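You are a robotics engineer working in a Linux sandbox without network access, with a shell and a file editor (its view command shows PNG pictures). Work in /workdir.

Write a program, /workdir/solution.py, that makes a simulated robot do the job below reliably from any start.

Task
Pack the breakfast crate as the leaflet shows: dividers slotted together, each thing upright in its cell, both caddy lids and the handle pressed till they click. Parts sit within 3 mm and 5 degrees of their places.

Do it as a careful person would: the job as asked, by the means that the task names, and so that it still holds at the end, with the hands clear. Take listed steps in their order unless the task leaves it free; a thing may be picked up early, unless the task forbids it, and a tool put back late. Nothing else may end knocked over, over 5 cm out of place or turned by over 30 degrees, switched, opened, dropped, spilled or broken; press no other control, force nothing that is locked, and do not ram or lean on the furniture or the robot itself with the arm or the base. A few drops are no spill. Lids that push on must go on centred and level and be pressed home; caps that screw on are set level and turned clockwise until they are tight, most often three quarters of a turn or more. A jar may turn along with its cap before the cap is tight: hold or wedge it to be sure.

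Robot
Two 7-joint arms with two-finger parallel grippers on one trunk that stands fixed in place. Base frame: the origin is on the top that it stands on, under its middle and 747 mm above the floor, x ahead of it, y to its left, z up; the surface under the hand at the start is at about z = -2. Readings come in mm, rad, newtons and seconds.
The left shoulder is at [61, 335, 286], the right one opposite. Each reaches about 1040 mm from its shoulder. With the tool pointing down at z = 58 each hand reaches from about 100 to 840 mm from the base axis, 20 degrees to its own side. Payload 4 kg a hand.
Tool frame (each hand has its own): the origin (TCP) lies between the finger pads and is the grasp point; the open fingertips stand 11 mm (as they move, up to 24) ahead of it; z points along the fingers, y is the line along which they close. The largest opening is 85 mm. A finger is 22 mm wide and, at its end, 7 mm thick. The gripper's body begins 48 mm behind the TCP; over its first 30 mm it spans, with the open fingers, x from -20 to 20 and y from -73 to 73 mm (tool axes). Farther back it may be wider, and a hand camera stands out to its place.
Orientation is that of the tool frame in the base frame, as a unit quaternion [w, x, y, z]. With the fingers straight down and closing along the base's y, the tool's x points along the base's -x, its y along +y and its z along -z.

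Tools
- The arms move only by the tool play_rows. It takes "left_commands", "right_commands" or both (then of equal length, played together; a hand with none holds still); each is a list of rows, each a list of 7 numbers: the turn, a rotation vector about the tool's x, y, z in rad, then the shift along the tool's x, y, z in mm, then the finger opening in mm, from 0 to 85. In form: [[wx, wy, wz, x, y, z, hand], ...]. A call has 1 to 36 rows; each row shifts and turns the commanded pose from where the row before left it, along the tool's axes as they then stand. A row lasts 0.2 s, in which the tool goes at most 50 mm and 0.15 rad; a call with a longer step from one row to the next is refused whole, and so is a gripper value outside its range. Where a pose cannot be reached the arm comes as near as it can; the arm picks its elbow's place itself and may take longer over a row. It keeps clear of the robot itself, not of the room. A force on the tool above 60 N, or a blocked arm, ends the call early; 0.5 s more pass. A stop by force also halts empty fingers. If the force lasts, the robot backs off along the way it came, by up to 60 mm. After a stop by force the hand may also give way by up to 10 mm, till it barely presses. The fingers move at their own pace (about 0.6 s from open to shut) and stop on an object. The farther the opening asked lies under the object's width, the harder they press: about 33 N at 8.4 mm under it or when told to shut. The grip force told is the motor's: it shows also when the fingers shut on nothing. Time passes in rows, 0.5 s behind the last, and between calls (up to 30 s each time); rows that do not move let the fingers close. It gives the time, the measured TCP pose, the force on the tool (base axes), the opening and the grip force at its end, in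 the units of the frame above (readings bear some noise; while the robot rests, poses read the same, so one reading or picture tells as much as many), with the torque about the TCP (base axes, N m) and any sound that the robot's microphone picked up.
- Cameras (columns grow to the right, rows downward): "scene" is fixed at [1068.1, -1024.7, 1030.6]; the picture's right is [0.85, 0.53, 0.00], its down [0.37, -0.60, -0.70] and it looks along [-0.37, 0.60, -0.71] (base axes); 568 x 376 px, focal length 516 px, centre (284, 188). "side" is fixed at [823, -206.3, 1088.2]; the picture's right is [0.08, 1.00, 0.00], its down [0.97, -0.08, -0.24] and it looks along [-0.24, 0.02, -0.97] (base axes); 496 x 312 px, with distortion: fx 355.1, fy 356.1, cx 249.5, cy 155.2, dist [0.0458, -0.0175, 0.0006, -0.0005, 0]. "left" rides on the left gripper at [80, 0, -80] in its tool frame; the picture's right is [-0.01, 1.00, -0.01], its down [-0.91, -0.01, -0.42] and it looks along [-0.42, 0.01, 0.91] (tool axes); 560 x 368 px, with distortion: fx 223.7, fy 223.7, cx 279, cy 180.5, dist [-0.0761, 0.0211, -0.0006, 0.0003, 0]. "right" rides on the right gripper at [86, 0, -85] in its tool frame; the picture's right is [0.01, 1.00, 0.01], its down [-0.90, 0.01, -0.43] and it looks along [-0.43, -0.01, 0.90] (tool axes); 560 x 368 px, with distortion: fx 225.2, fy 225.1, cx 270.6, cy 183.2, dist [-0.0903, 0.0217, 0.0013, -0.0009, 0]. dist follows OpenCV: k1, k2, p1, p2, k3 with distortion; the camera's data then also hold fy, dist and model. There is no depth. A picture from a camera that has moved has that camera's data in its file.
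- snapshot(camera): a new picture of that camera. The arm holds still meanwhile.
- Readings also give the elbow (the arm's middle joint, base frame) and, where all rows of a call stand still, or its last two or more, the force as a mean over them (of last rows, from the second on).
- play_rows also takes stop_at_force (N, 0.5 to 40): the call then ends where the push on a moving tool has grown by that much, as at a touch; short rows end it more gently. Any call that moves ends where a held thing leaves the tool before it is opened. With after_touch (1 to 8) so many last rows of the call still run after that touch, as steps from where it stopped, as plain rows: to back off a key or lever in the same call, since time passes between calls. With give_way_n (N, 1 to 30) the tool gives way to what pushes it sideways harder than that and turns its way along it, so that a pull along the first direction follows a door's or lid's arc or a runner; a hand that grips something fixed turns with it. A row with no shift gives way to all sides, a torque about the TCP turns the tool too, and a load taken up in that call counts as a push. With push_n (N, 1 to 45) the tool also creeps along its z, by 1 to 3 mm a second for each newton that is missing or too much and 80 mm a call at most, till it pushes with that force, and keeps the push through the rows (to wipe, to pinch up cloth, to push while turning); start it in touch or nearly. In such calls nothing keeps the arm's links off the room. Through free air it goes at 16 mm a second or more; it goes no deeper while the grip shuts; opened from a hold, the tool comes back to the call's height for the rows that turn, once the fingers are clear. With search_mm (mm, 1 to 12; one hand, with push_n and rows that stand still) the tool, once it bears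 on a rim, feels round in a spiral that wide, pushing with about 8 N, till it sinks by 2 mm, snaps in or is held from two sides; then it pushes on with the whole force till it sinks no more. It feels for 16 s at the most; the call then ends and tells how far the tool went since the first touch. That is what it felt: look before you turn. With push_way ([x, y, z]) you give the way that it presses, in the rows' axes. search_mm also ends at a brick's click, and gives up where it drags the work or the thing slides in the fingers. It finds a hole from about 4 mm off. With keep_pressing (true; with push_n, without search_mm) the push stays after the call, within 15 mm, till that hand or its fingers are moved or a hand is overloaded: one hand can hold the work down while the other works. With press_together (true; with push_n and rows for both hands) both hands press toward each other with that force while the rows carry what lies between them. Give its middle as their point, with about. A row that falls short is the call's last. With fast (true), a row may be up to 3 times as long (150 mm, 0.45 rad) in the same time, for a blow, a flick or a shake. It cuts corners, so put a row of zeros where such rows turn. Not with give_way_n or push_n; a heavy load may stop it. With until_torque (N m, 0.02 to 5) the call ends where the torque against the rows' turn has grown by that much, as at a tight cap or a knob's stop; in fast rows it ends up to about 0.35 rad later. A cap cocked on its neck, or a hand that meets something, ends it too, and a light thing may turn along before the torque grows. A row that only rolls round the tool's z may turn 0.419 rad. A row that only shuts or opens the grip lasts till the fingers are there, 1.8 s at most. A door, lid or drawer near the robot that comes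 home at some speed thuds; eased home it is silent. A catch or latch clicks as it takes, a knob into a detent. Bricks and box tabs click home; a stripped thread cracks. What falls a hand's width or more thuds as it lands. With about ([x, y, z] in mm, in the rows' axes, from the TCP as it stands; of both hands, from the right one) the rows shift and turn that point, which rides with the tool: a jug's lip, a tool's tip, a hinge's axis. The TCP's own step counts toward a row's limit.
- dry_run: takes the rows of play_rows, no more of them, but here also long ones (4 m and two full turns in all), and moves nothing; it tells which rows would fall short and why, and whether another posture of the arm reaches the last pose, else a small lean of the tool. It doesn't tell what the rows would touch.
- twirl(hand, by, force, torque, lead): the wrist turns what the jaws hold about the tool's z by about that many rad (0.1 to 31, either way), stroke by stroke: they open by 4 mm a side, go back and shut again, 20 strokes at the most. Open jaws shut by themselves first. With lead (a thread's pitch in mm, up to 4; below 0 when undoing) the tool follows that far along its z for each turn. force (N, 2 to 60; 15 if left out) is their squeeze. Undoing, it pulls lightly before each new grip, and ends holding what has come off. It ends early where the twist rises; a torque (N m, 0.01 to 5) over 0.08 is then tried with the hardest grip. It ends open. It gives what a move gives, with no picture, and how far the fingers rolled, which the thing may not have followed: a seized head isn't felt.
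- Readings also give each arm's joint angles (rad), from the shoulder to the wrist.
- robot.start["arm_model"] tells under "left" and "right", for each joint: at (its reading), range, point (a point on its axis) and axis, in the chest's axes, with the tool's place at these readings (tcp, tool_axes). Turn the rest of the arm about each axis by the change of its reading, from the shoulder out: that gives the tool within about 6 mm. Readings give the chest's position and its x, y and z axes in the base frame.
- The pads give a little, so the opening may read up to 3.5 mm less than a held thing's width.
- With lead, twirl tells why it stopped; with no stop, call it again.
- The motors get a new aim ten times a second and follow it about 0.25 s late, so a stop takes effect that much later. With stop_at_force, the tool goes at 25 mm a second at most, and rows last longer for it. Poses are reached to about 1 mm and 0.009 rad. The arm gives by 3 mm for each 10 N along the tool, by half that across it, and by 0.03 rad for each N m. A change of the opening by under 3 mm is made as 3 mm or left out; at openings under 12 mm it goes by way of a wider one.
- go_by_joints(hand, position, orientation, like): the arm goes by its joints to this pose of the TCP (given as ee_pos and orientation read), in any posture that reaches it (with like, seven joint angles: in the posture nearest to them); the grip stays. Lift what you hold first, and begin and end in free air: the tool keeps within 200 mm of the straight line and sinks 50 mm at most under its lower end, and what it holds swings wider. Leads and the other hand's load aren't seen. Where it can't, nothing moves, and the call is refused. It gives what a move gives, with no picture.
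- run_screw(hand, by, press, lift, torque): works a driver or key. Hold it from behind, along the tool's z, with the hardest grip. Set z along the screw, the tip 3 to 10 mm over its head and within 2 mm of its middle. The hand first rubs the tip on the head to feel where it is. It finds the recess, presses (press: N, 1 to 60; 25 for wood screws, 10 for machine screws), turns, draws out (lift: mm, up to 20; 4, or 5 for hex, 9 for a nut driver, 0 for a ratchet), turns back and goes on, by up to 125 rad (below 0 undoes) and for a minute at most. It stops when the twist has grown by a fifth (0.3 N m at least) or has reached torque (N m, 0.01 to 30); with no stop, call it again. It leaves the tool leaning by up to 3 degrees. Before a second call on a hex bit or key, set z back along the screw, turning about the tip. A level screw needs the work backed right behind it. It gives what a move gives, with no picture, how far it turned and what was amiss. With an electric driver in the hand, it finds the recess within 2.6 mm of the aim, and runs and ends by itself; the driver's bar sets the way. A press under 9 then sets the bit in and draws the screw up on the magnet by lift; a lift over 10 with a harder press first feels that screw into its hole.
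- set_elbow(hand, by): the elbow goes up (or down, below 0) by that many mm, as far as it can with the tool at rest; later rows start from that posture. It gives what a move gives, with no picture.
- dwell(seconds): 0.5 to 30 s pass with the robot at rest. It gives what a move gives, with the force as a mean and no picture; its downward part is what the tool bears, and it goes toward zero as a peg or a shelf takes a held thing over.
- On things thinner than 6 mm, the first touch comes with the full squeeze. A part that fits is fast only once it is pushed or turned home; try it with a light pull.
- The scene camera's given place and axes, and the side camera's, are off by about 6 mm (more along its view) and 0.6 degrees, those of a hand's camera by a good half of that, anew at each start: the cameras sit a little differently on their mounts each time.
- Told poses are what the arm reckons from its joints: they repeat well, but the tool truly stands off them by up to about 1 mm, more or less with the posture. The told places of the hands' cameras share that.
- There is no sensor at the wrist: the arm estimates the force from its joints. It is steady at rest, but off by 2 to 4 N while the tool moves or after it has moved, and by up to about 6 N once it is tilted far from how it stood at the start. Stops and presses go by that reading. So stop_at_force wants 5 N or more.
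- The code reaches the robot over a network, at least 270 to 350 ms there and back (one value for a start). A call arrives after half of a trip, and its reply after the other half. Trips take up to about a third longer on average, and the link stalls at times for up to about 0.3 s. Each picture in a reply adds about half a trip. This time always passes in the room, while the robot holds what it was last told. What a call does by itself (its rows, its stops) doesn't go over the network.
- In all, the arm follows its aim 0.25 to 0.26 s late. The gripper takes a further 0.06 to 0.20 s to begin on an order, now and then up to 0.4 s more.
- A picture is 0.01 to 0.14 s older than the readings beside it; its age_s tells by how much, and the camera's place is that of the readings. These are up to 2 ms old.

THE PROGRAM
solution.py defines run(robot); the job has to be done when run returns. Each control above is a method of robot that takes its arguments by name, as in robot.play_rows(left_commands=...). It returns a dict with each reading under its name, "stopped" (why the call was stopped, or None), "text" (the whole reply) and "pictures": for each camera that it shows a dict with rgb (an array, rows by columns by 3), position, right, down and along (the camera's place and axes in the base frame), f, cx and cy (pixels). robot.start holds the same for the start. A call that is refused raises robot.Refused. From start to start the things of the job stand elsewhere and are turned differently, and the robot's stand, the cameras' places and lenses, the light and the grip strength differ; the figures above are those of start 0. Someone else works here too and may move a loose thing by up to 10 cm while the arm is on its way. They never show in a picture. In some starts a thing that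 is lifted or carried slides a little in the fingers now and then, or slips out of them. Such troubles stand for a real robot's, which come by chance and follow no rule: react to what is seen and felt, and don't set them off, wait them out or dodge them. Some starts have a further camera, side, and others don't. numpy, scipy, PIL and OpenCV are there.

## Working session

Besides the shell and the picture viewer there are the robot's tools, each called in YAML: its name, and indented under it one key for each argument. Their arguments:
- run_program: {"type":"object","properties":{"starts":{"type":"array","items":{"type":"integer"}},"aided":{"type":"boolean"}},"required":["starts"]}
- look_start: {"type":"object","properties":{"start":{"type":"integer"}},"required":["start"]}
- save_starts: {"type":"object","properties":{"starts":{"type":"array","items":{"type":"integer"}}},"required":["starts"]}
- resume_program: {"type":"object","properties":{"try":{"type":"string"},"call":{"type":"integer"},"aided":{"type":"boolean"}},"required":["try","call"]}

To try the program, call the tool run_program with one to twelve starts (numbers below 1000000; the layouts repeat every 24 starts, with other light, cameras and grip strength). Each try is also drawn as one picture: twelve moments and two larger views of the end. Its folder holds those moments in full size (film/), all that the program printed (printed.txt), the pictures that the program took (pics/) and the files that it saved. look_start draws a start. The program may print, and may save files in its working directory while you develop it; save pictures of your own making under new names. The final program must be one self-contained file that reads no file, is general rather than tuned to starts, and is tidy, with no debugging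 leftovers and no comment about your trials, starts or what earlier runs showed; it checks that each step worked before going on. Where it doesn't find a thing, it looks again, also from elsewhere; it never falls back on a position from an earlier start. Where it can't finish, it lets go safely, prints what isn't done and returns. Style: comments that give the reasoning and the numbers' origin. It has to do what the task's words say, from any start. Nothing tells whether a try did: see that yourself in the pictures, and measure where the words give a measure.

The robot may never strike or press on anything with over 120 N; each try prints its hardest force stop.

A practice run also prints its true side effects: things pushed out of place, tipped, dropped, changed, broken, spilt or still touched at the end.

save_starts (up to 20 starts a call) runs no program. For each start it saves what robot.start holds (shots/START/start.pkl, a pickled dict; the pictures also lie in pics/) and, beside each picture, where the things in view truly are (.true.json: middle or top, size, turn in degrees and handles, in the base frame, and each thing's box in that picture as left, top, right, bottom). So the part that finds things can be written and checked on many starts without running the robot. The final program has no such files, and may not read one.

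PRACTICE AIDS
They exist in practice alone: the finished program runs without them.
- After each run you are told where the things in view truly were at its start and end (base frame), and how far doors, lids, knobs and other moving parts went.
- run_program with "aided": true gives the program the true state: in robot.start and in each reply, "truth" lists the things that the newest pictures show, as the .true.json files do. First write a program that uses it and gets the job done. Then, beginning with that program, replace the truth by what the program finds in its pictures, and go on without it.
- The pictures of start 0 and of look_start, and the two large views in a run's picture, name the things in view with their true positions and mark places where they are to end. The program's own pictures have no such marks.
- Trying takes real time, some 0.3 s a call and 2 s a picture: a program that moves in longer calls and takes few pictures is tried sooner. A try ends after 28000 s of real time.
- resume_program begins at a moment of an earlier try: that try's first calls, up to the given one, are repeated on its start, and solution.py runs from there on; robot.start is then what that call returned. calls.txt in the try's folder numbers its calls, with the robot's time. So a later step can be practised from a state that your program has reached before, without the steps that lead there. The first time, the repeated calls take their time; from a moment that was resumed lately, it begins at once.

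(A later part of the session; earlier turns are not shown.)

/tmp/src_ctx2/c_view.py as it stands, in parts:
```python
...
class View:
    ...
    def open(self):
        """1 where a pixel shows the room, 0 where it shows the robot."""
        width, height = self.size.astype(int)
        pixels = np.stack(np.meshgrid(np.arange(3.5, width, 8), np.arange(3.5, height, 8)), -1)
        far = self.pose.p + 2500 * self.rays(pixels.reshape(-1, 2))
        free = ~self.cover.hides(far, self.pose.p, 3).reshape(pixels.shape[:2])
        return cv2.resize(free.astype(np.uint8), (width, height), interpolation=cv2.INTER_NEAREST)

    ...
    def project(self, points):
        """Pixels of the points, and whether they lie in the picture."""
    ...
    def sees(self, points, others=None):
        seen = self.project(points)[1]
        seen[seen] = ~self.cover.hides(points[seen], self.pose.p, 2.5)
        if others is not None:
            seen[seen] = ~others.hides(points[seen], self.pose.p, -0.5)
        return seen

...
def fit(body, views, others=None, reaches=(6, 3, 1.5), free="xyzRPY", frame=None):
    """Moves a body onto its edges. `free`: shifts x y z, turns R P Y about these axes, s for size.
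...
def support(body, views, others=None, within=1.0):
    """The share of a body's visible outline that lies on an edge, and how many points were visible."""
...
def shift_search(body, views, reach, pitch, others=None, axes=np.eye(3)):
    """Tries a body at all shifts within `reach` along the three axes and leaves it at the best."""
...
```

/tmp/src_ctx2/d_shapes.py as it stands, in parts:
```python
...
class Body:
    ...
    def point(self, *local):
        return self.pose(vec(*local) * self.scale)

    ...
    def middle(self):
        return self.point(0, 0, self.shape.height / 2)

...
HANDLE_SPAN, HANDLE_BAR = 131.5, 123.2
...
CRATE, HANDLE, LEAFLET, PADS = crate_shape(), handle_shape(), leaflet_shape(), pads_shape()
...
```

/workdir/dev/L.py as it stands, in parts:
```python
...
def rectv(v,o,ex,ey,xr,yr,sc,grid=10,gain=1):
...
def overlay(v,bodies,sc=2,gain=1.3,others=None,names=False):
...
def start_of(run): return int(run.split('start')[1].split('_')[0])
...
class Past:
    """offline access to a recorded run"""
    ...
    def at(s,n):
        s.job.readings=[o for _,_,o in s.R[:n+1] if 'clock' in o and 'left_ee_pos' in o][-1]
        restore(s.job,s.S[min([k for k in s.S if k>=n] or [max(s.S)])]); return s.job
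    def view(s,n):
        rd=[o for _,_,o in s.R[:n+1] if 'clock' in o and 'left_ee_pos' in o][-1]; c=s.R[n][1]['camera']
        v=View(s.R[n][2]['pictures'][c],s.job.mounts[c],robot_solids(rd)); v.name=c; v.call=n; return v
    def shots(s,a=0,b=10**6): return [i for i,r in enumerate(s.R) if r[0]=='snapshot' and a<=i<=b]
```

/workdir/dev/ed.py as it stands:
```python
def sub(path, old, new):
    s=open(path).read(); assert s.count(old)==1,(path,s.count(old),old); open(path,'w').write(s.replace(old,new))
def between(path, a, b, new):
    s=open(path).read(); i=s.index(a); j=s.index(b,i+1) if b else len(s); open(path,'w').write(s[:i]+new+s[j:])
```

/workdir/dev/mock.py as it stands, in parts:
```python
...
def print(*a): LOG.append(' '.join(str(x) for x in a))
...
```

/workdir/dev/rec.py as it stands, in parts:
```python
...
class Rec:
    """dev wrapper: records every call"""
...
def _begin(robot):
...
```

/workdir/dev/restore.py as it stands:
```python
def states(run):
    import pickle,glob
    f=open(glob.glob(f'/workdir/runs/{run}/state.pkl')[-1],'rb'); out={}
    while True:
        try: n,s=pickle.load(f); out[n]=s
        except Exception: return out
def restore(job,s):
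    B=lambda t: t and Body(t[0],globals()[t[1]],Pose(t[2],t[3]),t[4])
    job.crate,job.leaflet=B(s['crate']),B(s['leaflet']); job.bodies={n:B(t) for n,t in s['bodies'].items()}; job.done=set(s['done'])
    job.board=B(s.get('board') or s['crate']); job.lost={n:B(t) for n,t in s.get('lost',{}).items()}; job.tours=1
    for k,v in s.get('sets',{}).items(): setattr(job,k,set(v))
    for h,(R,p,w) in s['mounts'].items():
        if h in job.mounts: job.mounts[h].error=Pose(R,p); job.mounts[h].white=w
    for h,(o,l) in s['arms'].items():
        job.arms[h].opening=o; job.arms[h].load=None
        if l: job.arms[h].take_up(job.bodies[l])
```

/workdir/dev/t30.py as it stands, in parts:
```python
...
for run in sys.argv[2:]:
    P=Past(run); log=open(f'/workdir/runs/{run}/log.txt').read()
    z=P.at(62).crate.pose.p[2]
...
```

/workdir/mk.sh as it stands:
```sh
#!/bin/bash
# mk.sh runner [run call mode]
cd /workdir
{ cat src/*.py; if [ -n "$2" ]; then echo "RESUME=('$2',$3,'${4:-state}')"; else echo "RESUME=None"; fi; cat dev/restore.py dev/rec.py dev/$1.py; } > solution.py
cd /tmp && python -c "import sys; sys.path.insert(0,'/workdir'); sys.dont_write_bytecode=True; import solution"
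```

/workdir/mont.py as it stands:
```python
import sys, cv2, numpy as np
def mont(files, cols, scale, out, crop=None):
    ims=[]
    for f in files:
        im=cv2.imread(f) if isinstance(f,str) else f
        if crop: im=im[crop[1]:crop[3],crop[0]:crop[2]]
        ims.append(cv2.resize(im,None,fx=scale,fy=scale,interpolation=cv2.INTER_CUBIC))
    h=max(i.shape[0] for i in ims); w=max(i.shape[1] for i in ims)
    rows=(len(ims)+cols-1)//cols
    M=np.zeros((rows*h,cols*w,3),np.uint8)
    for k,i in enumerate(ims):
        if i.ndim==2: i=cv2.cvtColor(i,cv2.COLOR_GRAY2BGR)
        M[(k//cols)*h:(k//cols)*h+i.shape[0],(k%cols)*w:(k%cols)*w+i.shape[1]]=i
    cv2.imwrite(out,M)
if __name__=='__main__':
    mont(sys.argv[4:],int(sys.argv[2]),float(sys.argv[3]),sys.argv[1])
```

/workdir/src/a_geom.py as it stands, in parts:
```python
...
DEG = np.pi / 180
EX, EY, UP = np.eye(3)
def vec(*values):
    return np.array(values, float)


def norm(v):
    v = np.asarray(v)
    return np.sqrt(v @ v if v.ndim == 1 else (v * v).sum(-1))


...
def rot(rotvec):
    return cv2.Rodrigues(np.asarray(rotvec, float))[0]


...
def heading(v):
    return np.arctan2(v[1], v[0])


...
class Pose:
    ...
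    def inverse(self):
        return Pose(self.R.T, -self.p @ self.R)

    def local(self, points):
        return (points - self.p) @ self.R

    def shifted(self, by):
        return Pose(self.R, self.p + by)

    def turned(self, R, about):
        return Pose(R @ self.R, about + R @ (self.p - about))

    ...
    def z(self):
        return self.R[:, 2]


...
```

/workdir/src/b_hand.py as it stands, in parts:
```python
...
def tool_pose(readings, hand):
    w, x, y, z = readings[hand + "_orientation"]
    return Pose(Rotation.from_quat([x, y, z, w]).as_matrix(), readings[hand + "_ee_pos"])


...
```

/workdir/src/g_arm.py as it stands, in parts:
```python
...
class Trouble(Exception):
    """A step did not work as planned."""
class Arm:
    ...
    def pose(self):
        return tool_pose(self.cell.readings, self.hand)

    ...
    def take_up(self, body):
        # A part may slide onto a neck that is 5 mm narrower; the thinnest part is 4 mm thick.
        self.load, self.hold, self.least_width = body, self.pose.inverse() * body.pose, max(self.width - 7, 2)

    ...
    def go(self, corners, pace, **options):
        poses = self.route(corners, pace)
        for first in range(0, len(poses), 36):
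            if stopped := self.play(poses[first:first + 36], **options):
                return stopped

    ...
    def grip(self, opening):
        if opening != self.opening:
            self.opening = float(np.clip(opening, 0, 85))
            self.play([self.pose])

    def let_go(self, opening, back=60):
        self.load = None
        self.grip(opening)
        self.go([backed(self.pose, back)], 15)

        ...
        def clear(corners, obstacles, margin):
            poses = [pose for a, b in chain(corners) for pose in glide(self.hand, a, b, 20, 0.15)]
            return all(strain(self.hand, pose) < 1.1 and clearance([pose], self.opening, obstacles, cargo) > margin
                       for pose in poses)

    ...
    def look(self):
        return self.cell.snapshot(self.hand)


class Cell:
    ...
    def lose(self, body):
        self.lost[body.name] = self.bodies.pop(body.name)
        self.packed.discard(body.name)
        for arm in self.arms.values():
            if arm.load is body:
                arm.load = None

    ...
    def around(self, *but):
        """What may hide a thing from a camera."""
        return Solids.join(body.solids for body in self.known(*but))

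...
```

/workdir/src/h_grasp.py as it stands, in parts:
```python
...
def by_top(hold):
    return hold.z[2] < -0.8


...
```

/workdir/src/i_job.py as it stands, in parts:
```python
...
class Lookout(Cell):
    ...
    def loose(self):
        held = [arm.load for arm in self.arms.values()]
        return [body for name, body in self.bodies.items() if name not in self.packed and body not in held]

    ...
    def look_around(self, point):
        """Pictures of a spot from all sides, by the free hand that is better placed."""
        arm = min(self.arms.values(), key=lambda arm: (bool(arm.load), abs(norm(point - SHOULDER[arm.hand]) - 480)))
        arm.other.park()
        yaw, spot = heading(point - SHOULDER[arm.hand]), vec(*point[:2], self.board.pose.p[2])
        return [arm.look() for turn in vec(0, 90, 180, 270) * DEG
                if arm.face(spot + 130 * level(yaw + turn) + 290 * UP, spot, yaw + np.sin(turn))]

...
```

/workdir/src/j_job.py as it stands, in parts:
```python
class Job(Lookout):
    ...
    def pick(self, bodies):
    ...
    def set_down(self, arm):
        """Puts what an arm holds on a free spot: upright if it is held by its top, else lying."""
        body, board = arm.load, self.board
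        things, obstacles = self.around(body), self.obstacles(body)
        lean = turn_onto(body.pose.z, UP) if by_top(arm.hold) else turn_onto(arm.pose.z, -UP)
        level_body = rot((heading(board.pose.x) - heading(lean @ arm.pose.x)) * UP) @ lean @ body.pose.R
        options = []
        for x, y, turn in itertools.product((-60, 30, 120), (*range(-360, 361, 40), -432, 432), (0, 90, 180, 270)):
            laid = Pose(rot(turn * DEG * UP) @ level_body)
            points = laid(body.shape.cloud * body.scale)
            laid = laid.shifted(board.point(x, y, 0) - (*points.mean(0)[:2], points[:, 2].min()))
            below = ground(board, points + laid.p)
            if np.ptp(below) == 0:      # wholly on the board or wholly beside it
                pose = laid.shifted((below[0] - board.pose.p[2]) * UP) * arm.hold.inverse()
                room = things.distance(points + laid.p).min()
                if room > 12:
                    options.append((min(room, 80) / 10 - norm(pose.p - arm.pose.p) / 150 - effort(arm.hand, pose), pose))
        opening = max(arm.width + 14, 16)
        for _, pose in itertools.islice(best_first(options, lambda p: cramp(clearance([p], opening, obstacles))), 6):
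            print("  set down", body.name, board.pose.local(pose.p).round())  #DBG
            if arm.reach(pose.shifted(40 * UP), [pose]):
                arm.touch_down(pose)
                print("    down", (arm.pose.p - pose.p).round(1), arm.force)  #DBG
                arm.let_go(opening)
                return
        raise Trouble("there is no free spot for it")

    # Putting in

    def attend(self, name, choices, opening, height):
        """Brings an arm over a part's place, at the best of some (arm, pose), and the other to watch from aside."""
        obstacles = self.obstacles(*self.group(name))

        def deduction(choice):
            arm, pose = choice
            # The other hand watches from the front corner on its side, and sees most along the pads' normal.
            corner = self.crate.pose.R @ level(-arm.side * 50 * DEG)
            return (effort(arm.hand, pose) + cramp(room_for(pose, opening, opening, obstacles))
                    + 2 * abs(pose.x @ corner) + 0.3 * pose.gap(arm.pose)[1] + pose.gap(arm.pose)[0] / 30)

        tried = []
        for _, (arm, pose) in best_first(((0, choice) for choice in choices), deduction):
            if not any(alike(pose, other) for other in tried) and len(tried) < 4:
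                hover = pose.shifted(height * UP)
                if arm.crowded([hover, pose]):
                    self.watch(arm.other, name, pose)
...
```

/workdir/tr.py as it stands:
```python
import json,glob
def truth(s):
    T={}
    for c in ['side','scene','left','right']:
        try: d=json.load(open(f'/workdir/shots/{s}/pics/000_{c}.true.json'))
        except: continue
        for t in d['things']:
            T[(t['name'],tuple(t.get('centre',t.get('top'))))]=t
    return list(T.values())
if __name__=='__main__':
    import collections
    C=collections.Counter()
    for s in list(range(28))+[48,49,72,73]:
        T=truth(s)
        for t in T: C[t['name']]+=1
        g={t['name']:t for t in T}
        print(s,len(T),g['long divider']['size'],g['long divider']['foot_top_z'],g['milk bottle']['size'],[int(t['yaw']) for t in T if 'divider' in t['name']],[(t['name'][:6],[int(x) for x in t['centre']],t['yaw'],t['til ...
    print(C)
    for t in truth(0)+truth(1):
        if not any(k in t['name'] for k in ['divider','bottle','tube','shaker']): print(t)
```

View /workdir/v/a.png

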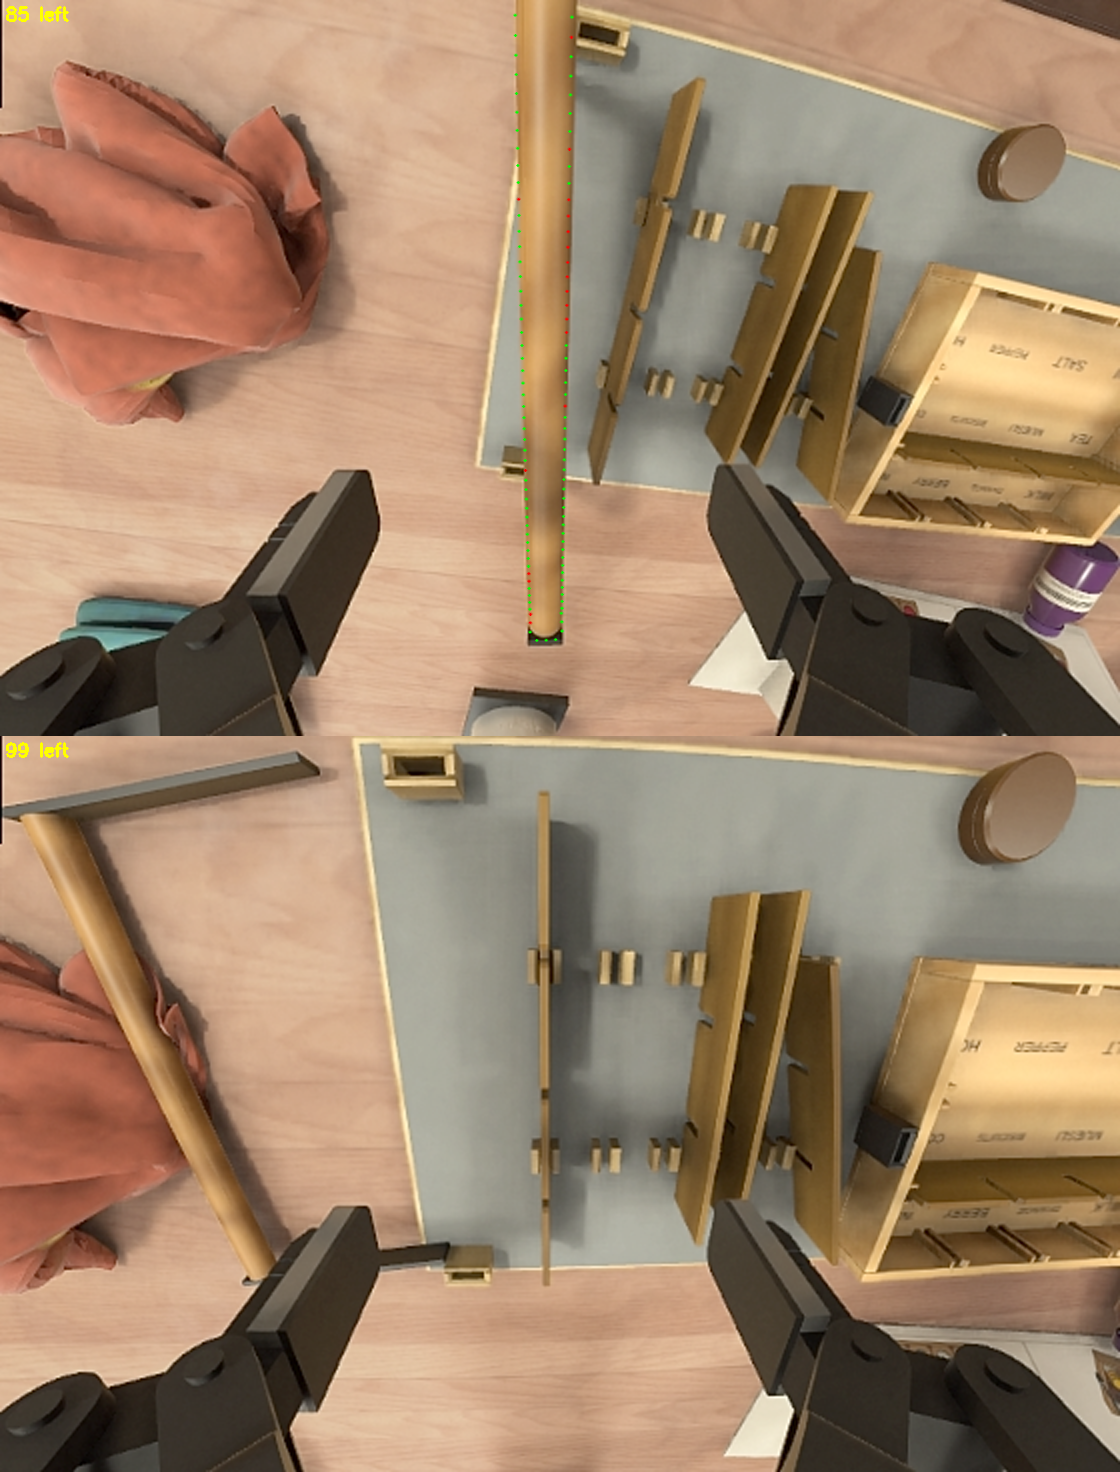

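```bash
cd /workdir/dev; cat > t41.py <<'E'
from L import *
for run in sorted(glob.glob('/workdir/runs/01[0134]*/state.pkl')+glob.glob('/workdir/runs/006*/state.pkl'),key=lambda r:start_of(r.split('/')[-2])%24):
    run=run.split('/')[-2]; k=start_of(run)%24
    P=Past(run); sh=P.shots()[:18]
    if len(sh)<18: continue
    j=P.at(sh[-1]+1)
    if 'handle' not in j.bodies: continue
    V=[P.view(n) for n in sh[:8]]; h=j.bodies['handle']; o=j.around(h); T=[]
    for r in range(-12,13,3):
        g=h.at(h.pose.turned(rot(r*DEG*h.pose.x),h.point(0,0,HANDLE_BAR))); fit(g,V,o,(4,2,1.5)); T.append((support(g,V,o,1.3)[0],g))
    s,g=max(T,key=lambda t:t[0]); L=j.board.pose.inverse()*g.pose
    out=[]; last=None
    for n in sorted(P.S):
        S=P.S[n]
        for hand,(op,l) in S['arms'].items():
            if l=='handle':
                rd=[o for _,_,o in P.R[:n+1] if 'left_ee_pos' in o][-1]; t=S['bodies']['handle']; r=round((tool_pose(rd,hand).R.T@t[2])[1,2]/DEG,1)
                if r!=last: out.append(r); last=r
    print(run,k,'bar',L((0,0,123)).round(),'yaw',round(heading(L.x)/DEG,1),'lean',(L.z[:2]/DEG).round(1),round(support(h,V,o,1.3)[0],2),round(s,2),'in grip',[float(x) for x in out if x],flush=True)
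E
OMP_NUM_THREADS=1 python t41.py
```

```text
013_start96 0 bar [ 21. 364. 124.] yaw 4.7 lean [0.1 0.1] 0.84 0.84 in grip []
010_start25 1 bar [ 33. 367. 125.] yaw 0.1 lean [-0.1 -0.1] 0.81 0.81 in grip []
013_start97 1 bar [ 34. 366. 124.] yaw 0.1 lean [0.1 0. ] 0.82 0.82 in grip [-0.1]
013_start98 2 bar [ 15. 350. 124.] yaw 13.6 lean [0.1 0.2] 0.89 0.89 in grip [-0.1]
010_start27 3 bar [ 52. 372. 124.] yaw -10.0 lean [ 0.2 -0. ] 0.85 0.85 in grip []
013_start99 3 bar [ 52. 372. 124.] yaw -9.9 lean [ 0.2 -0. ] 0.87 0.87 in grip [-0.1]
013_start100 4 bar [ 21. 383. 125.] yaw -4.5 lean [0.1 0.1] 0.82 0.83 in grip [-0.1]
010_start28 4 bar [ 21. 383. 124.] yaw -4.5 lean [0.3 0.2] 0.87 0.87 in grip []
013_start101 5 bar [ 33. 365. 125.] yaw 0.1 lean [ 0.1 -0.2] 0.77 0.77 in grip []
010_start29 5 bar [ 33. 366. 124.] yaw -0.1 lean [-0.1  0.3] 0.82 0.82 in grip []
013_start102 6 bar [ 52. 353. 124.] yaw 5.7 lean [-0.1  0.3] 0.85 0.85 in grip [0.1]
010_start30 6 bar [ 52. 353. 124.] yaw 5.6 lean [-0.2  0.1] 0.86 0.86 in grip []
013_start103 7 bar [ 51. 368. 124.] yaw -11.5 lean [0.1 0.2] 0.9 0.9 in grip [-0.1]
014_start103 7 bar [ 51. 368. 124.] yaw -11.5 lean [0.2 0.1] 0.9 0.89 in grip [-0.3, -2.1, -2.7, -2.3]
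006_start7 7 bar [ 51. 368. 124.] yaw -11.4 lean [0.2 0.2] 0.88 0.88 in grip []
010_start32 8 bar [ 17. 361. 124.] yaw 9.5 lean [-0.  -0.1] 0.89 0.89 in grip []
014_start104 8 bar [ 18. 361. 124.] yaw 9.4 lean [-0.  -0.1] 0.92 0.92 in grip []
010_start33 9 bar [ 47. 367. 124.] yaw 5.7 lean [0.  0.2] 0.82 0.82 in grip []
014_start105 9 bar [ 47. 366. 124.] yaw 5.7 lean [-0.2  0. ] 0.86 0.86 in grip [-0.9]
014_start106 10 bar [  8. 382. 120.] yaw -6.1 lean [-1.6  0.1] 0.88 0.88 in grip [0.2, -0.2, -1.8]
006_start10 10 bar [  7. 382. 120.] yaw -6.0 lean [-1.7  0.1] 0.87 0.88 in grip []
014_start107 11 bar [ 22. 374. 124.] yaw 4.0 lean [ 0.2 -0.1] 0.87 0.88 in grip [-0.3, -0.2, 0.1]
010_start35 11 bar [ 22. 374. 124.] yaw 4.0 lean [ 0.2 -0.2] 0.88 0.88 in grip []
014_start108 12 bar [ 34. 383. 125.] yaw 0.0 lean [-0.1  0.3] 0.8 0.8 in grip [0.4, -0.2, -0.3]
006_start12 12 bar [ 34. 383. 124.] yaw 0.0 lean [0.1 0.5] 0.75 0.75 in grip []
014_start109 13 bar [ 44. 374. 124.] yaw 4.8 lean [-0.1 -0.2] 0.86 0.89 in grip [-0.1, -0.2, -0.4]
006_start13 13 bar [ 44. 375. 124.] yaw 4.8 lean [ 0.2 -0.3] 0.83 0.84 in grip []
014_start110 14 bar [ 33. 364. 124.] yaw -0.1 lean [ 0.3 -0.1] 0.79 0.79 in grip [-0.4, 0.1, -0.3]
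011_start38 14 bar [ 33. 363. 124.] yaw 0.2 lean [ 0.1 -0.1] 0.81 0.81 in grip []
006_start15 15 bar [  8. 390. 120.] yaw 3.8 lean [-2.   0.1] 0.85 0.86 in grip []
011_start40 16 bar [ 46. 380. 124.] yaw 3.5 lean [0.  0.6] 0.82 0.83 in grip []
011_start41 17 bar [  5. 373. 120.] yaw -6.5 lean [-1.8  0.2] 0.88 0.88 in grip []
011_start42 18 bar [ 24. 383. 124.] yaw 0.4 lean [ 0.1 -0. ] 0.87 0.87 in grip []
006_start19 19 bar [ 46. 373. 124.] yaw -0.2 lean [ 0.  -0.1] 0.86 0.86 in grip []
011_start44 20 bar [ 22. 388. 125.] yaw 0.8 lean [ 0.1 -0.2] 0.82 0.82 in grip []
011_start45 21 bar [ 34. 372. 125.] yaw 0.0 lean [0.1 0. ] 0.77 0.78 in grip []
011_start46 22 bar [ 35. 381. 125.] yaw 0.0 lean [ 0.1 -0.3] 0.84 0.85 in grip []
011_start47 23 bar [ 48. 368. 124.] yaw 1.8 lean [-0.   0.2] 0.87 0.86 in grip []
```

```bash
cd /workdir; cat > /tmp/e.py <<'E'
from ed import *
sub('src/j_job.py','''                print("    down", (arm.pose.p - pose.p).round(1), arm.force)  #DBG
                arm.let_go(opening)
                return
        raise Trouble("there is no free spot for it")
''','''                print("    down", (arm.pose.p - pose.p).round(1), arm.force)  #DBG
                if body.shape is HANDLE and by_top(arm.hold):
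                    self.steady(arm)
                arm.let_go(max(opening, arm.opening))
                return
        raise Trouble("there is no free spot for it")

    def steady(self, arm):
        """The handle topples at a lean of 4 degrees, so the fingers stay round its bar till it is seen to stand free.

        In righting itself the bar moves by 10 mm at the most. If it has gone on to a finger, that pushes it back.
        """
        handle, others, arm.load = arm.load, self.around(arm.load), None
        for opening in (arm.width + 6, 45):
            arm.grip(opening)
        for _ in range(3):
            handle.pose = arm.pose * arm.hold
            aside = arm.pose.local(shift_search(handle, [arm.look()], (0, 16, 0), 0.5, others, arm.pose.R).top)[1]
            print("    aside", round(aside, 1))  #DBG
            if abs(aside) < 12:
                return
            arm.go([arm.pose.shifted(-1.8 * aside * arm.pose.y)], 2)
''')
E
PYTHONPATH=dev python /tmp/e.py
cat > dev/run2.py <<'E'
def run(robot):
    robot=Rec(robot)
    try:
        job=_begin(robot)
        rng=np.random.default_rng(int(job.crate.pose.p[0]*100))
        # leaning set-down of the handle
        arm=job.pick([job.bodies['handle']]); r=rng.uniform(-9,9); print('fake roll',r)
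        b=arm.load; b.pose=b.pose.turned(rot(r*DEG*b.pose.x),b.point(0,0,HANDLE_BAR)); arm.take_up(b)
        job.set_down(arm)
        for kind in ('long','short','handle'):
            try:
                arm=job.pick([b for b in job.loose() if b.name.startswith(kind)]); b=arm.load
                big=rng.random()<.4
                roll=rng.choice([-1,1])*rng.uniform(8,20 if kind=='handle' else 35); yaw=rng.uniform(-10,10)*(1+2*big)
                arm.go([arm.pose.turned(rot(yaw*DEG*UP)@rot(roll*DEG*b.pose.x),arm.pose.p).shifted(vec(*rng.uniform(-15,15,2),20*big))],10,stop_at_force=12)
                print('DROP',b.name,round(roll),round(yaw)); arm.let_go(60); job.lose(b); job.lost.clear()
                job.look_around(b.middle); print('LOOKED',b.name,b.middle.round().tolist())
            except Trouble as t: print(t)
    except Exception: print(_tb.format_exc()); _print('error')
E
./mk.sh run2
```

```text
(no output)
```

run_program:
  starts: [96,98,99,103,104,109]

```text
start 96: the program ran to its end; ended at 181 s after 113 calls; force stops 0; side effects: none; picture: runs/015_start96/film.png
truly, at the start (base frame, mm): long divider middle [570.0, 157.0, 29.0], turned -10.0 degrees; long divider middle [576.0, 191.0, 29.0], turned -10.0 degrees; short divider middle [552.0, 54.0, 29.0], turned -10.0 degrees; short divider middle [558.0, 88.0, 29.0], turned 171.0 degrees; short divider middle [564.0, 122.0, 29.0], turned -10.0 degrees; milk bottle middle [365.0, -495.0, 64.0], turned -130.0 degrees; orange juice bottle middle [419.0, -554.0, 55.0], turned 150.0 degrees; berry juice bottle middle [298.0, -108.0, 41.0], turned -101.0 degrees; water bottle middle [510.0, -299.0, 64.0], turned -157.0 degrees; tea caddy middle [390.0,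 -318.0, 45.0], turned 125.0 degrees; muesli tube middle [488.0, -391.0, 53.0], turned 110.0 degrees; biscuit tube middle [570.0, -409.0, 53.0], turned -65.0 degrees; coffee caddy middle [634.0, -320.0, 45.0], turned 170.0 degrees; jam jar middle [420.0, -392.0, 39.0], turned 179.0 degrees; salt shaker middle [280.0, -476.0, 34.0], turned 83.0 degrees; pepper shaker middle [404.0, -452.0, 43.0], turned -162.0 degrees
truly, at the end (base frame, mm): long divider middle [570.0, 154.0, 29.0], turned -10.0 degrees; long divider middle [576.0, 188.0, 29.0], turned -10.0 degrees; short divider middle [552.0, 54.0, 29.0], turned -10.0 degrees; short divider middle [559.0, 91.0, 22.0], turned 169.0 degrees; short divider middle [564.0, 122.0, 29.0], turned -10.0 degrees; milk bottle middle [365.0, -495.0, 64.0], turned -130.0 degrees; orange juice bottle middle [419.0, -554.0, 55.0], turned 150.0 degrees; berry juice bottle middle [298.0, -108.0, 41.0], turned -101.0 degrees; water bottle middle [510.0, -299.0, 64.0], turned -157.0 degrees; tea caddy middle [390.0, -318.0, 45.0], turned 125.0 degrees; muesli tube middle [488.0, -391.0, 53.0], turned 110.0 degrees; biscuit tube middle [570.0, -409.0, 53.0], turned -65.0 degrees; coffee caddy middle [634.0, -320.0, 45.0], turned 170.0 degrees; jam jar middle [420.0, -392.0, 39.0], turned 179.0 degrees; salt shaker middle [280.0, -476.0, 34.0], turned 83.0 degrees; pepper shaker middle [404.0, -452.0, 43.0], turned -162.0 degrees

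start 98: the program ran to its end; ended at 189 s after 120 calls; force stops 0; side effects: none; picture: runs/015_start98/film.png
truly, at the start (base frame, mm): long divider middle [600.0, 228.0, 24.0], turned -12.0 degrees; long divider middle [627.0, 241.0, 24.0], turned -13.0 degrees; short divider middle [580.0, 128.0, 24.0], turned -12.0 degrees; short divider middle [586.0, 162.0, 24.0], turned -12.0 degrees; short divider middle [593.0, 195.0, 24.0], turned -12.0 degrees; milk bottle middle [455.0, -307.0, 58.0], turned 149.0 degrees; orange juice bottle middle [598.0, -499.0, 50.0], turned -169.0 degrees; berry juice bottle middle [338.0, -177.0, 50.0], turned 180.0 degrees; water bottle middle [403.0, -449.0, 50.0], turned 64.0 degrees; tea caddy middle [452.0, -213.0, 40.0], turned -3.0 degrees; muesli tube middle [370.0, -270.0, 47.0], turned -123.0 degrees; biscuit tube middle [631.0, -193.0, 47.0], turned -115.0 degrees; coffee caddy middle [518.0, -314.0, 40.0], turned 172.0 degrees; jam jar middle [480.0, -478.0, 26.0], turned -36.0 degrees; salt shaker middle [349.0, -338.0, 38.0], turned 174.0 degrees; pepper shaker middle [565.0, -256.0, 38.0], turned 26.0 degrees
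truly, at the end (base frame, mm): long divider middle [565.0, 229.0, 19.0], turned -12.0 degrees; long divider middle [629.0, 251.0, 19.0], turned -11.0 degrees; short divider middle [580.0, 128.0, 24.0], turned -12.0 degrees; short divider middle [586.0, 162.0, 24.0], turned -12.0 degrees; short divider middle [593.0, 192.0, 24.0], turned -12.0 degrees; milk bottle middle [455.0, -307.0, 58.0], turned 149.0 degrees; orange juice bottle middle [598.0, -499.0, 50.0], turned -169.0 degrees; berry juice bottle middle [338.0, -177.0, 50.0], turned 180.0 degrees; water bottle middle [403.0, -449.0, 50.0], turned 64.0 degrees; tea caddy middle [452.0, -213.0, 40.0], turned -3.0 degrees; muesli tube middle [370.0, -270.0, 47.0], turned -123.0 degrees; biscuit tube middle [631.0, -193.0, 47.0], turned -115.0 degrees; coffee caddy middle [518.0, -314.0, 40.0], turned 172.0 degrees; jam jar middle [480.0, -478.0, 26.0], turned -36.0 degrees; salt shaker middle [349.0, -338.0, 38.0], turned 174.0 degrees; pepper shaker middle [565.0, -256.0, 38.0], turned 26.0 degrees

start 99: the program ran to its end; ended at 177 s after 111 calls; force stops 0; side effects: none; picture: runs/015_start99/film.png
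truly, at the start (base frame, mm): long divider middle [464.0, 420.0, 24.0], turned 13.0 degrees; long divider middle [456.0, 454.0, 24.0], turned 13.0 degrees; short divider middle [488.0, 316.0, 24.0], turned 13.0 degrees; short divider middle [480.0, 350.0, 24.0], turned 13.0 degrees; short divider middle [472.0, 385.0, 24.0], turned 13.0 degrees; milk bottle middle [461.0, -239.0, 60.0], turned 158.0 degrees; orange juice bottle middle [557.0, -273.0, 60.0], turned -56.0 degrees; berry juice bottle middle [610.0, -153.0, 60.0], turned -55.0 degrees; water bottle middle [710.0, -101.0, 60.0], turned 140.0 degrees; tea caddy middle [625.0, -69.0, 41.0], turned -31.0 degrees; muesli tube middle [493.0, -329.0, 40.0], turned -49.0 degrees; biscuit tube middle [570.0, -206.0, 48.0], turned -155.0 degrees; coffee caddy middle [534.0, -124.0, 41.0], turned 63.0 degrees; jam jar middle [722.0, -163.0, 35.0], turned -5.0 degrees; salt shaker middle [424.0, -176.0, 30.0], turned 178.0 degrees; pepper shaker middle [717.0, -301.0, 13.0], turned -172.0 degrees
truly, at the end (base frame, mm): long divider middle [464.0, 420.0, 24.0], turned 13.0 degrees; long divider middle [456.0, 454.0, 24.0], turned 13.0 degrees; short divider middle [488.0, 317.0, 24.0], turned 13.0 degrees; short divider middle [479.0, 347.0, 17.0], turned 13.0 degrees; short divider middle [472.0, 385.0, 24.0], turned 13.0 degrees; milk bottle middle [461.0, -239.0, 60.0], turned 158.0 degrees; orange juice bottle middle [557.0, -273.0, 60.0], turned -56.0 degrees; berry juice bottle middle [610.0, -153.0, 60.0], turned -55.0 degrees; water bottle middle [710.0, -101.0, 60.0], turned 140.0 degrees; tea caddy middle [625.0, -69.0, 41.0], turned -31.0 degrees; muesli tube middle [493.0, -329.0, 40.0],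 turned -49.0 degrees; biscuit tube middle [570.0, -206.0, 48.0], turned -155.0 degrees; coffee caddy middle [534.0, -124.0, 41.0], turned 63.0 degrees; jam jar middle [722.0, -163.0, 35.0], turned -5.0 degrees; salt shaker middle [424.0, -176.0, 30.0], turned 178.0 degrees; pepper shaker middle [717.0, -301.0, 13.0], turned -172.0 degrees

start 103: the program ran to its end; ended at 103 s after 63 calls; force stops 0; side effects: none; picture: runs/015_start103/film.png
truly, at the start (base frame, mm): long divider middle [608.0, 254.0, 28.0], turned -10.0 degrees; long divider middle [614.0, 288.0, 28.0], turned -10.0 degrees; short divider middle [577.0, 137.0, 28.0], turned -6.0 degrees; short divider middle [600.0, 174.0, 28.0], turned -10.0 degrees; short divider middle [612.0, 203.0, 28.0], turned -8.0 degrees; milk bottle middle [653.0, -294.0, 63.0], turned 18.0 degrees; orange juice bottle middle [347.0, -404.0, 63.0], turned -144.0 degrees; berry juice bottle middle [412.0, -403.0, 63.0], turned 180.0 degrees; water bottle middle [356.0, -199.0, 54.0], turned 88.0 degrees; tea caddy middle [507.0, -424.0, 45.0], turned 108.0 degrees; muesli tube middle [287.0, -217.0, 19.0], turned 86.0 degrees; biscuit tube middle [439.0, -254.0, 52.0], turned 15.0 degrees; coffee caddy middle [543.0, -293.0, 45.0], turned -54.0 degrees; jam jar middle [703.0, -75.0, 38.0], turned 70.0 degrees; salt shaker middle [330.0, -47.0, 17.0], turned -95.0 degrees; pepper shaker middle [592.0, -446.0, 42.0], turned -41.0 degrees
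truly, at the end (base frame, mm): long divider middle [608.0, 254.0, 28.0], turned -10.0 degrees; long divider middle [614.0, 288.0, 28.0], turned -10.0 degrees; short divider middle [577.0, 137.0, 28.0], turned -6.0 degrees; short divider middle [600.0, 174.0, 28.0], turned -10.0 degrees; short divider middle [612.0, 203.0, 28.0], turned -8.0 degrees; milk bottle middle [653.0, -294.0, 63.0], turned 18.0 degrees; orange juice bottle middle [347.0, -404.0, 63.0], turned -144.0 degrees; berry juice bottle middle [412.0, -403.0, 63.0], turned 180.0 degrees; water bottle middle [356.0, -199.0, 54.0], turned 88.0 degrees; tea caddy middle [507.0, -424.0, 45.0], turned 108.0 degrees; muesli tube middle [287.0, -217.0, 19.0], turned 86.0 degrees; biscuit tube middle [439.0, -254.0, 52.0], turned 15.0 degrees; coffee caddy middle [543.0, -293.0, 45.0], turned -54.0 degrees; jam jar middle [703.0, -75.0, 38.0], turned 70.0 degrees; salt shaker middle [330.0, -47.0, 17.0], turned -95.0 degrees; pepper shaker middle [592.0, -446.0, 42.0], turned -41.0 degrees
error

start 104: the program ran to its end; ended at 162 s after 103 calls; force stops 0; side effects: none; picture: runs/015_start104/film.png
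truly, at the start (base frame, mm): long divider middle [546.0, 320.0, 21.0], turned 3.0 degrees; long divider middle [544.0, 354.0, 21.0], turned 3.0 degrees; short divider middle [529.0, 211.0, 21.0], turned 19.0 degrees; short divider middle [550.0, 253.0, 21.0], turned 3.0 degrees; short divider middle [547.0, 273.0, 21.0], turned 4.0 degrees; milk bottle middle [527.0, -380.0, 46.0], turned 162.0 degrees; orange juice bottle middle [692.0, -191.0, 54.0], turned 137.0 degrees; berry juice bottle middle [374.0, -159.0, 11.0], turned -74.0 degrees; water bottle middle [477.0, -228.0, 54.0], turned 92.0 degrees; tea caddy middle [696.0, -381.0, 28.0], turned -84.0 degrees; muesli tube middle [617.0, -317.0, 44.0], turned -80.0 degrees; biscuit tube middle [610.0, -139.0, 44.0], turned 90.0 degrees; coffee caddy middle [510.0, -134.0, 37.0], turned -113.0 degrees; jam jar middle [676.0, -281.0, 31.0], turned 174.0 degrees; salt shaker middle [460.0, -286.0, 34.0], turned 132.0 degrees; pepper shaker middle [528.0, -297.0, 34.0], turned -66.0 degrees
truly, at the end (base frame, mm): long divider middle [546.0, 320.0, 21.0], turned 3.0 degrees; long divider middle [544.0, 354.0, 21.0], turned 3.0 degrees; short divider middle [532.0, 192.0, 28.0], turned 21.0 degrees; short divider middle [550.0, 253.0, 21.0], turned 3.0 degrees; short divider middle [547.0, 273.0, 21.0], turned 4.0 degrees; milk bottle middle [527.0, -380.0, 46.0], turned 162.0 degrees; orange juice bottle middle [692.0, -191.0, 54.0], turned 137.0 degrees; berry juice bottle middle [374.0, -159.0, 11.0], turned -74.0 degrees; water bottle middle [477.0, -228.0, 54.0], turned 92.0 degrees; tea caddy middle [696.0, -381.0, 28.0], turned -84.0 degrees; muesli tube middle [617.0, -317.0, 44.0], turned -80.0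 degrees; biscuit tube middle [610.0, -139.0, 44.0], turned 90.0 degrees; coffee caddy middle [510.0, -134.0, 37.0], turned -113.0 degrees; jam jar middle [676.0, -281.0, 31.0], turned 174.0 degrees; salt shaker middle [460.0, -286.0, 34.0], turned 132.0 degrees; pepper shaker middle [528.0, -297.0, 34.0], turned -66.0 degrees

start 109: the program ran to its end; ended at 241 s after 153 calls; force stops 0; side effects: none; picture: runs/015_start109/film.png
truly, at the start (base frame, mm): long divider middle [522.0, 328.0, 25.0], turned -6.0 degrees; long divider middle [526.0, 363.0, 25.0], turned -6.0 degrees; short divider middle [511.0, 223.0, 25.0], turned -6.0 degrees; short divider middle [515.0, 258.0, 25.0], turned -6.0 degrees; short divider middle [519.0, 293.0, 25.0], turned -6.0 degrees; milk bottle middle [213.0, -285.0, 15.0], turned -92.0 degrees; orange juice bottle middle [606.0, 11.0, 60.0], turned 110.0 degrees; berry juice bottle middle [330.0, -348.0, 60.0], turned 76.0 degrees; water bottle middle [314.0, -224.0, 60.0], turned 20.0 degrees; tea caddy middle [517.0, -359.0, 42.0], turned 47.0 degrees; muesli tube middle [393.0, -197.0, 49.0], turned 1.0 degrees; biscuit tube middle [499.0, -223.0, 49.0], turned -122.0 degrees; coffee caddy middle [273.0, -74.0, 35.0], turned 131.0 degrees; jam jar middle [586.0, -273.0, 35.0], turned 161.0 degrees; salt shaker middle [309.0, 89.0, 15.0], turned -95.0 degrees; pepper shaker middle [577.0, -366.0, 39.0], turned 60.0 degrees
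truly, at the end (base frame, mm): long divider middle [534.0, 319.0, 18.0], turned -7.0 degrees; long divider middle [526.0, 365.0, 25.0], turned -6.0 degrees; short divider middle [511.0, 223.0, 25.0], turned -6.0 degrees; short divider middle [501.0, 256.0, 18.0], turned -6.0 degrees; short divider middle [518.0, 290.0, 25.0], turned -6.0 degrees; milk bottle middle [213.0, -285.0, 15.0], turned -92.0 degrees; orange juice bottle middle [606.0, 11.0, 60.0], turned 110.0 degrees; berry juice bottle middle [330.0, -348.0, 60.0], turned 76.0 degrees; water bottle middle [314.0, -224.0, 60.0], turned 20.0 degrees; tea caddy middle [517.0, -359.0, 42.0], turned 47.0 degrees; muesli tube middle [393.0, -197.0, 49.0], turned 1.0 degrees; biscuit tube middle [499.0, -223.0, 49.0], turned -122.0 degrees; coffee caddy middle [273.0, -74.0, 35.0], turned 131.0 degrees; jam jar middle [586.0, -273.0, 35.0], turned 161.0 degrees; salt shaker middle [309.0, 89.0, 15.0], turned -95.0 degrees; pepper shaker middle [577.0, -366.0, 39.0], turned 60.0 degrees
```

```bash
cd /workdir; for r in runs/015*; do echo == $r; grep -h "fake\|aside\|DROP\|LOOKED\|Error\|Trouble\|no hand\|where\|slipped\|  down" $r/log.txt | cut -c1-100; done
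```

```text
== runs/015_start103
    arm=job.pick([job.bodies['handle']]); r=rng.uniform(-9,9); print('fake roll',r)
    raise Trouble(f"the {moved[0].name} isn't where it was")
<run_path>.Trouble: the handle isn't where it was
== runs/015_start104
66 fake roll -3.3071273803561594
69     down [0.3 0.8 1.4] [-2.  -3.   7.2]
72     aside 7.6
77 the handle isn't where it was
86 DROP short divider 3 -22 1
103 LOOKED short divider 3 [531.0, 198.0, 72.0]
103 no hand gets at it
== runs/015_start109
66 fake roll 7.185740392447109
69     down [0.  0.3 0.4] [-2.6 -1.   6.7]
72     aside -13.6
74     aside -10.6
86 DROP long divider 1 16 -12
105 LOOKED long divider 1 [536.0, 334.0, 97.0]
114 DROP short divider 3 -23 -1
129 LOOKED short divider 3 [499.0, 241.0, 78.0]
138 DROP handle -17 -19
153 LOOKED handle [509.0, 436.0, 131.0]
== runs/015_start96
68 fake roll 7.410995495511521
71     down [-0.3 -0.2  1. ] [ 2.1 -1.1  0.7]
74     aside -13.4
76     aside -12.4
78     aside 12.6
84 the long divider 2 isn't where it was
94 DROP short divider 3 30 -8
113 LOOKED short divider 3 [564.0, 101.0, 83.0]
113 no hand gets at it
== runs/015_start98
71 fake roll -6.887637959185781
74     down [-0.8  0.1  1.1] [-2.7  1.7  0.6]
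77     aside 12.7
79     aside 10.7
90 DROP long divider 2 -30 -20
109 LOOKED long divider 2 [574.0, 223.0, 101.0]
112 the long divider 1 isn't where it was
120 it slipped out of the fingers
== runs/015_start99
68 fake roll 3.8473770536549523
71     down [0.1 0.6 2. ] [-0.2  0.3  1.4]
74     aside -14.4
76     aside -13.9
78     aside 13.6
84 the handle isn't where it was
94 DROP short divider 3 -19 -9
111 LOOKED short divider 3 [478.0, 332.0, 76.0]
111 no hand gets at it
```

```bash
cd /workdir; cat > /tmp/e.py <<'E'
from ed import *
sub('src/j_job.py','''            arm.go([arm.pose.shifted(-1.8 * aside * arm.pose.y)], 2)
''','''            arm.go([arm.pose.shifted(-np.sign(aside) * way * arm.pose.y) for way in (abs(aside) + 11, 11)], 2)
''')
E
PYTHONPATH=dev python /tmp/e.py; cd dev; cat > t42.py <<'E'
from L import *
import re
ims=[]
for run in sorted(glob.glob('/workdir/runs/015*')):
    run=run.split('/')[-1]; P=Past(run)
    for m in re.finditer(r'(\d+) LOOKED (.*) (\[.*\])',open(f'/workdir/runs/{run}/log.txt').read()):
        n=int(m[1]); P.at(n); sh=P.shots(0,n)[-4:]
        v=P.view(sh[1]); p=vec(*eval(m[3])); p[2]=20; c=np.clip(v.project(p)[0],(130,110),v.size-(130,110)).astype(int)
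        im=cv2.resize(overlay(v,[],1)[c[1]-110:c[1]+110,c[0]-130:c[0]+130],None,fx=1.4,fy=1.4); cv2.putText(im,f'{run[9:]} {n} {m[2]}',(5,20),0,.5,(0,255,255),1); ims.append(im)
mont(ims,4,1,'/workdir/v/a.png')
E
python t42.py
```

```text
(no output)
```

View /workdir/v/a.png

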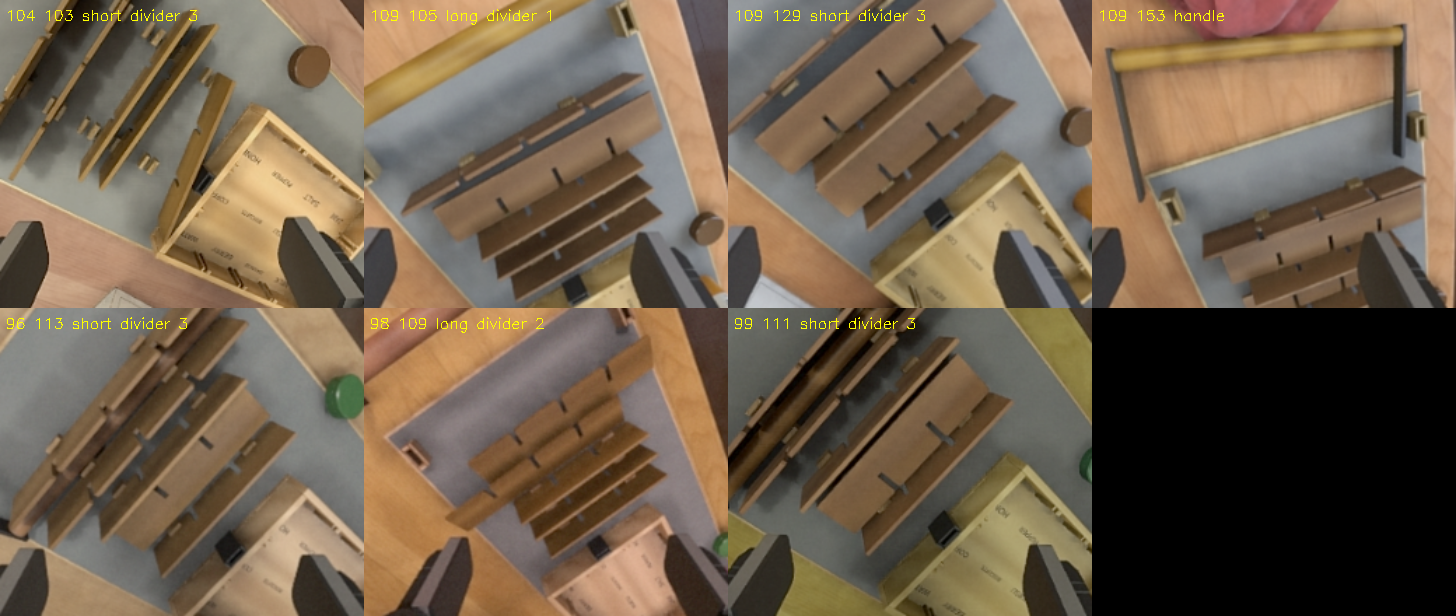

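```bash
cd /workdir/dev; cat > t43.py <<'E'
from L import *
ims=[]
for run,n in (('014_start104',None),('014_start108',752)):
    P=Past(run); n=n or 700; j=P.at(n); b=j.board
    V=sorted([P.view(k) for k in P.shots(n-45,n)],key=lambda v:norm(v.pose.p-b.point(34,300,250)))
    V=[v for v in V if v.sees(b.point(34,260,0)[None])[0]]
    for v in V[:2]:
        print(run,v.call,b.pose.local(v.pose.p))
        ims.append(rectv(v,b.point(0,0,13),b.pose.y*b.scale,b.pose.x*b.scale,(150,420),(-130,200),1.6,gain=1.3))
mont(ims,4,1,'/workdir/v/a.png')
E
python t43.py
```

```text
014_start104 678 [ 74.93 287.48 294.75]
014_start104 669 [-34.96 263.61 274.84]
014_start108 752 [ 38.45 363.48 293.51]
014_start108 716 [125.89 156.94 229.42]
```

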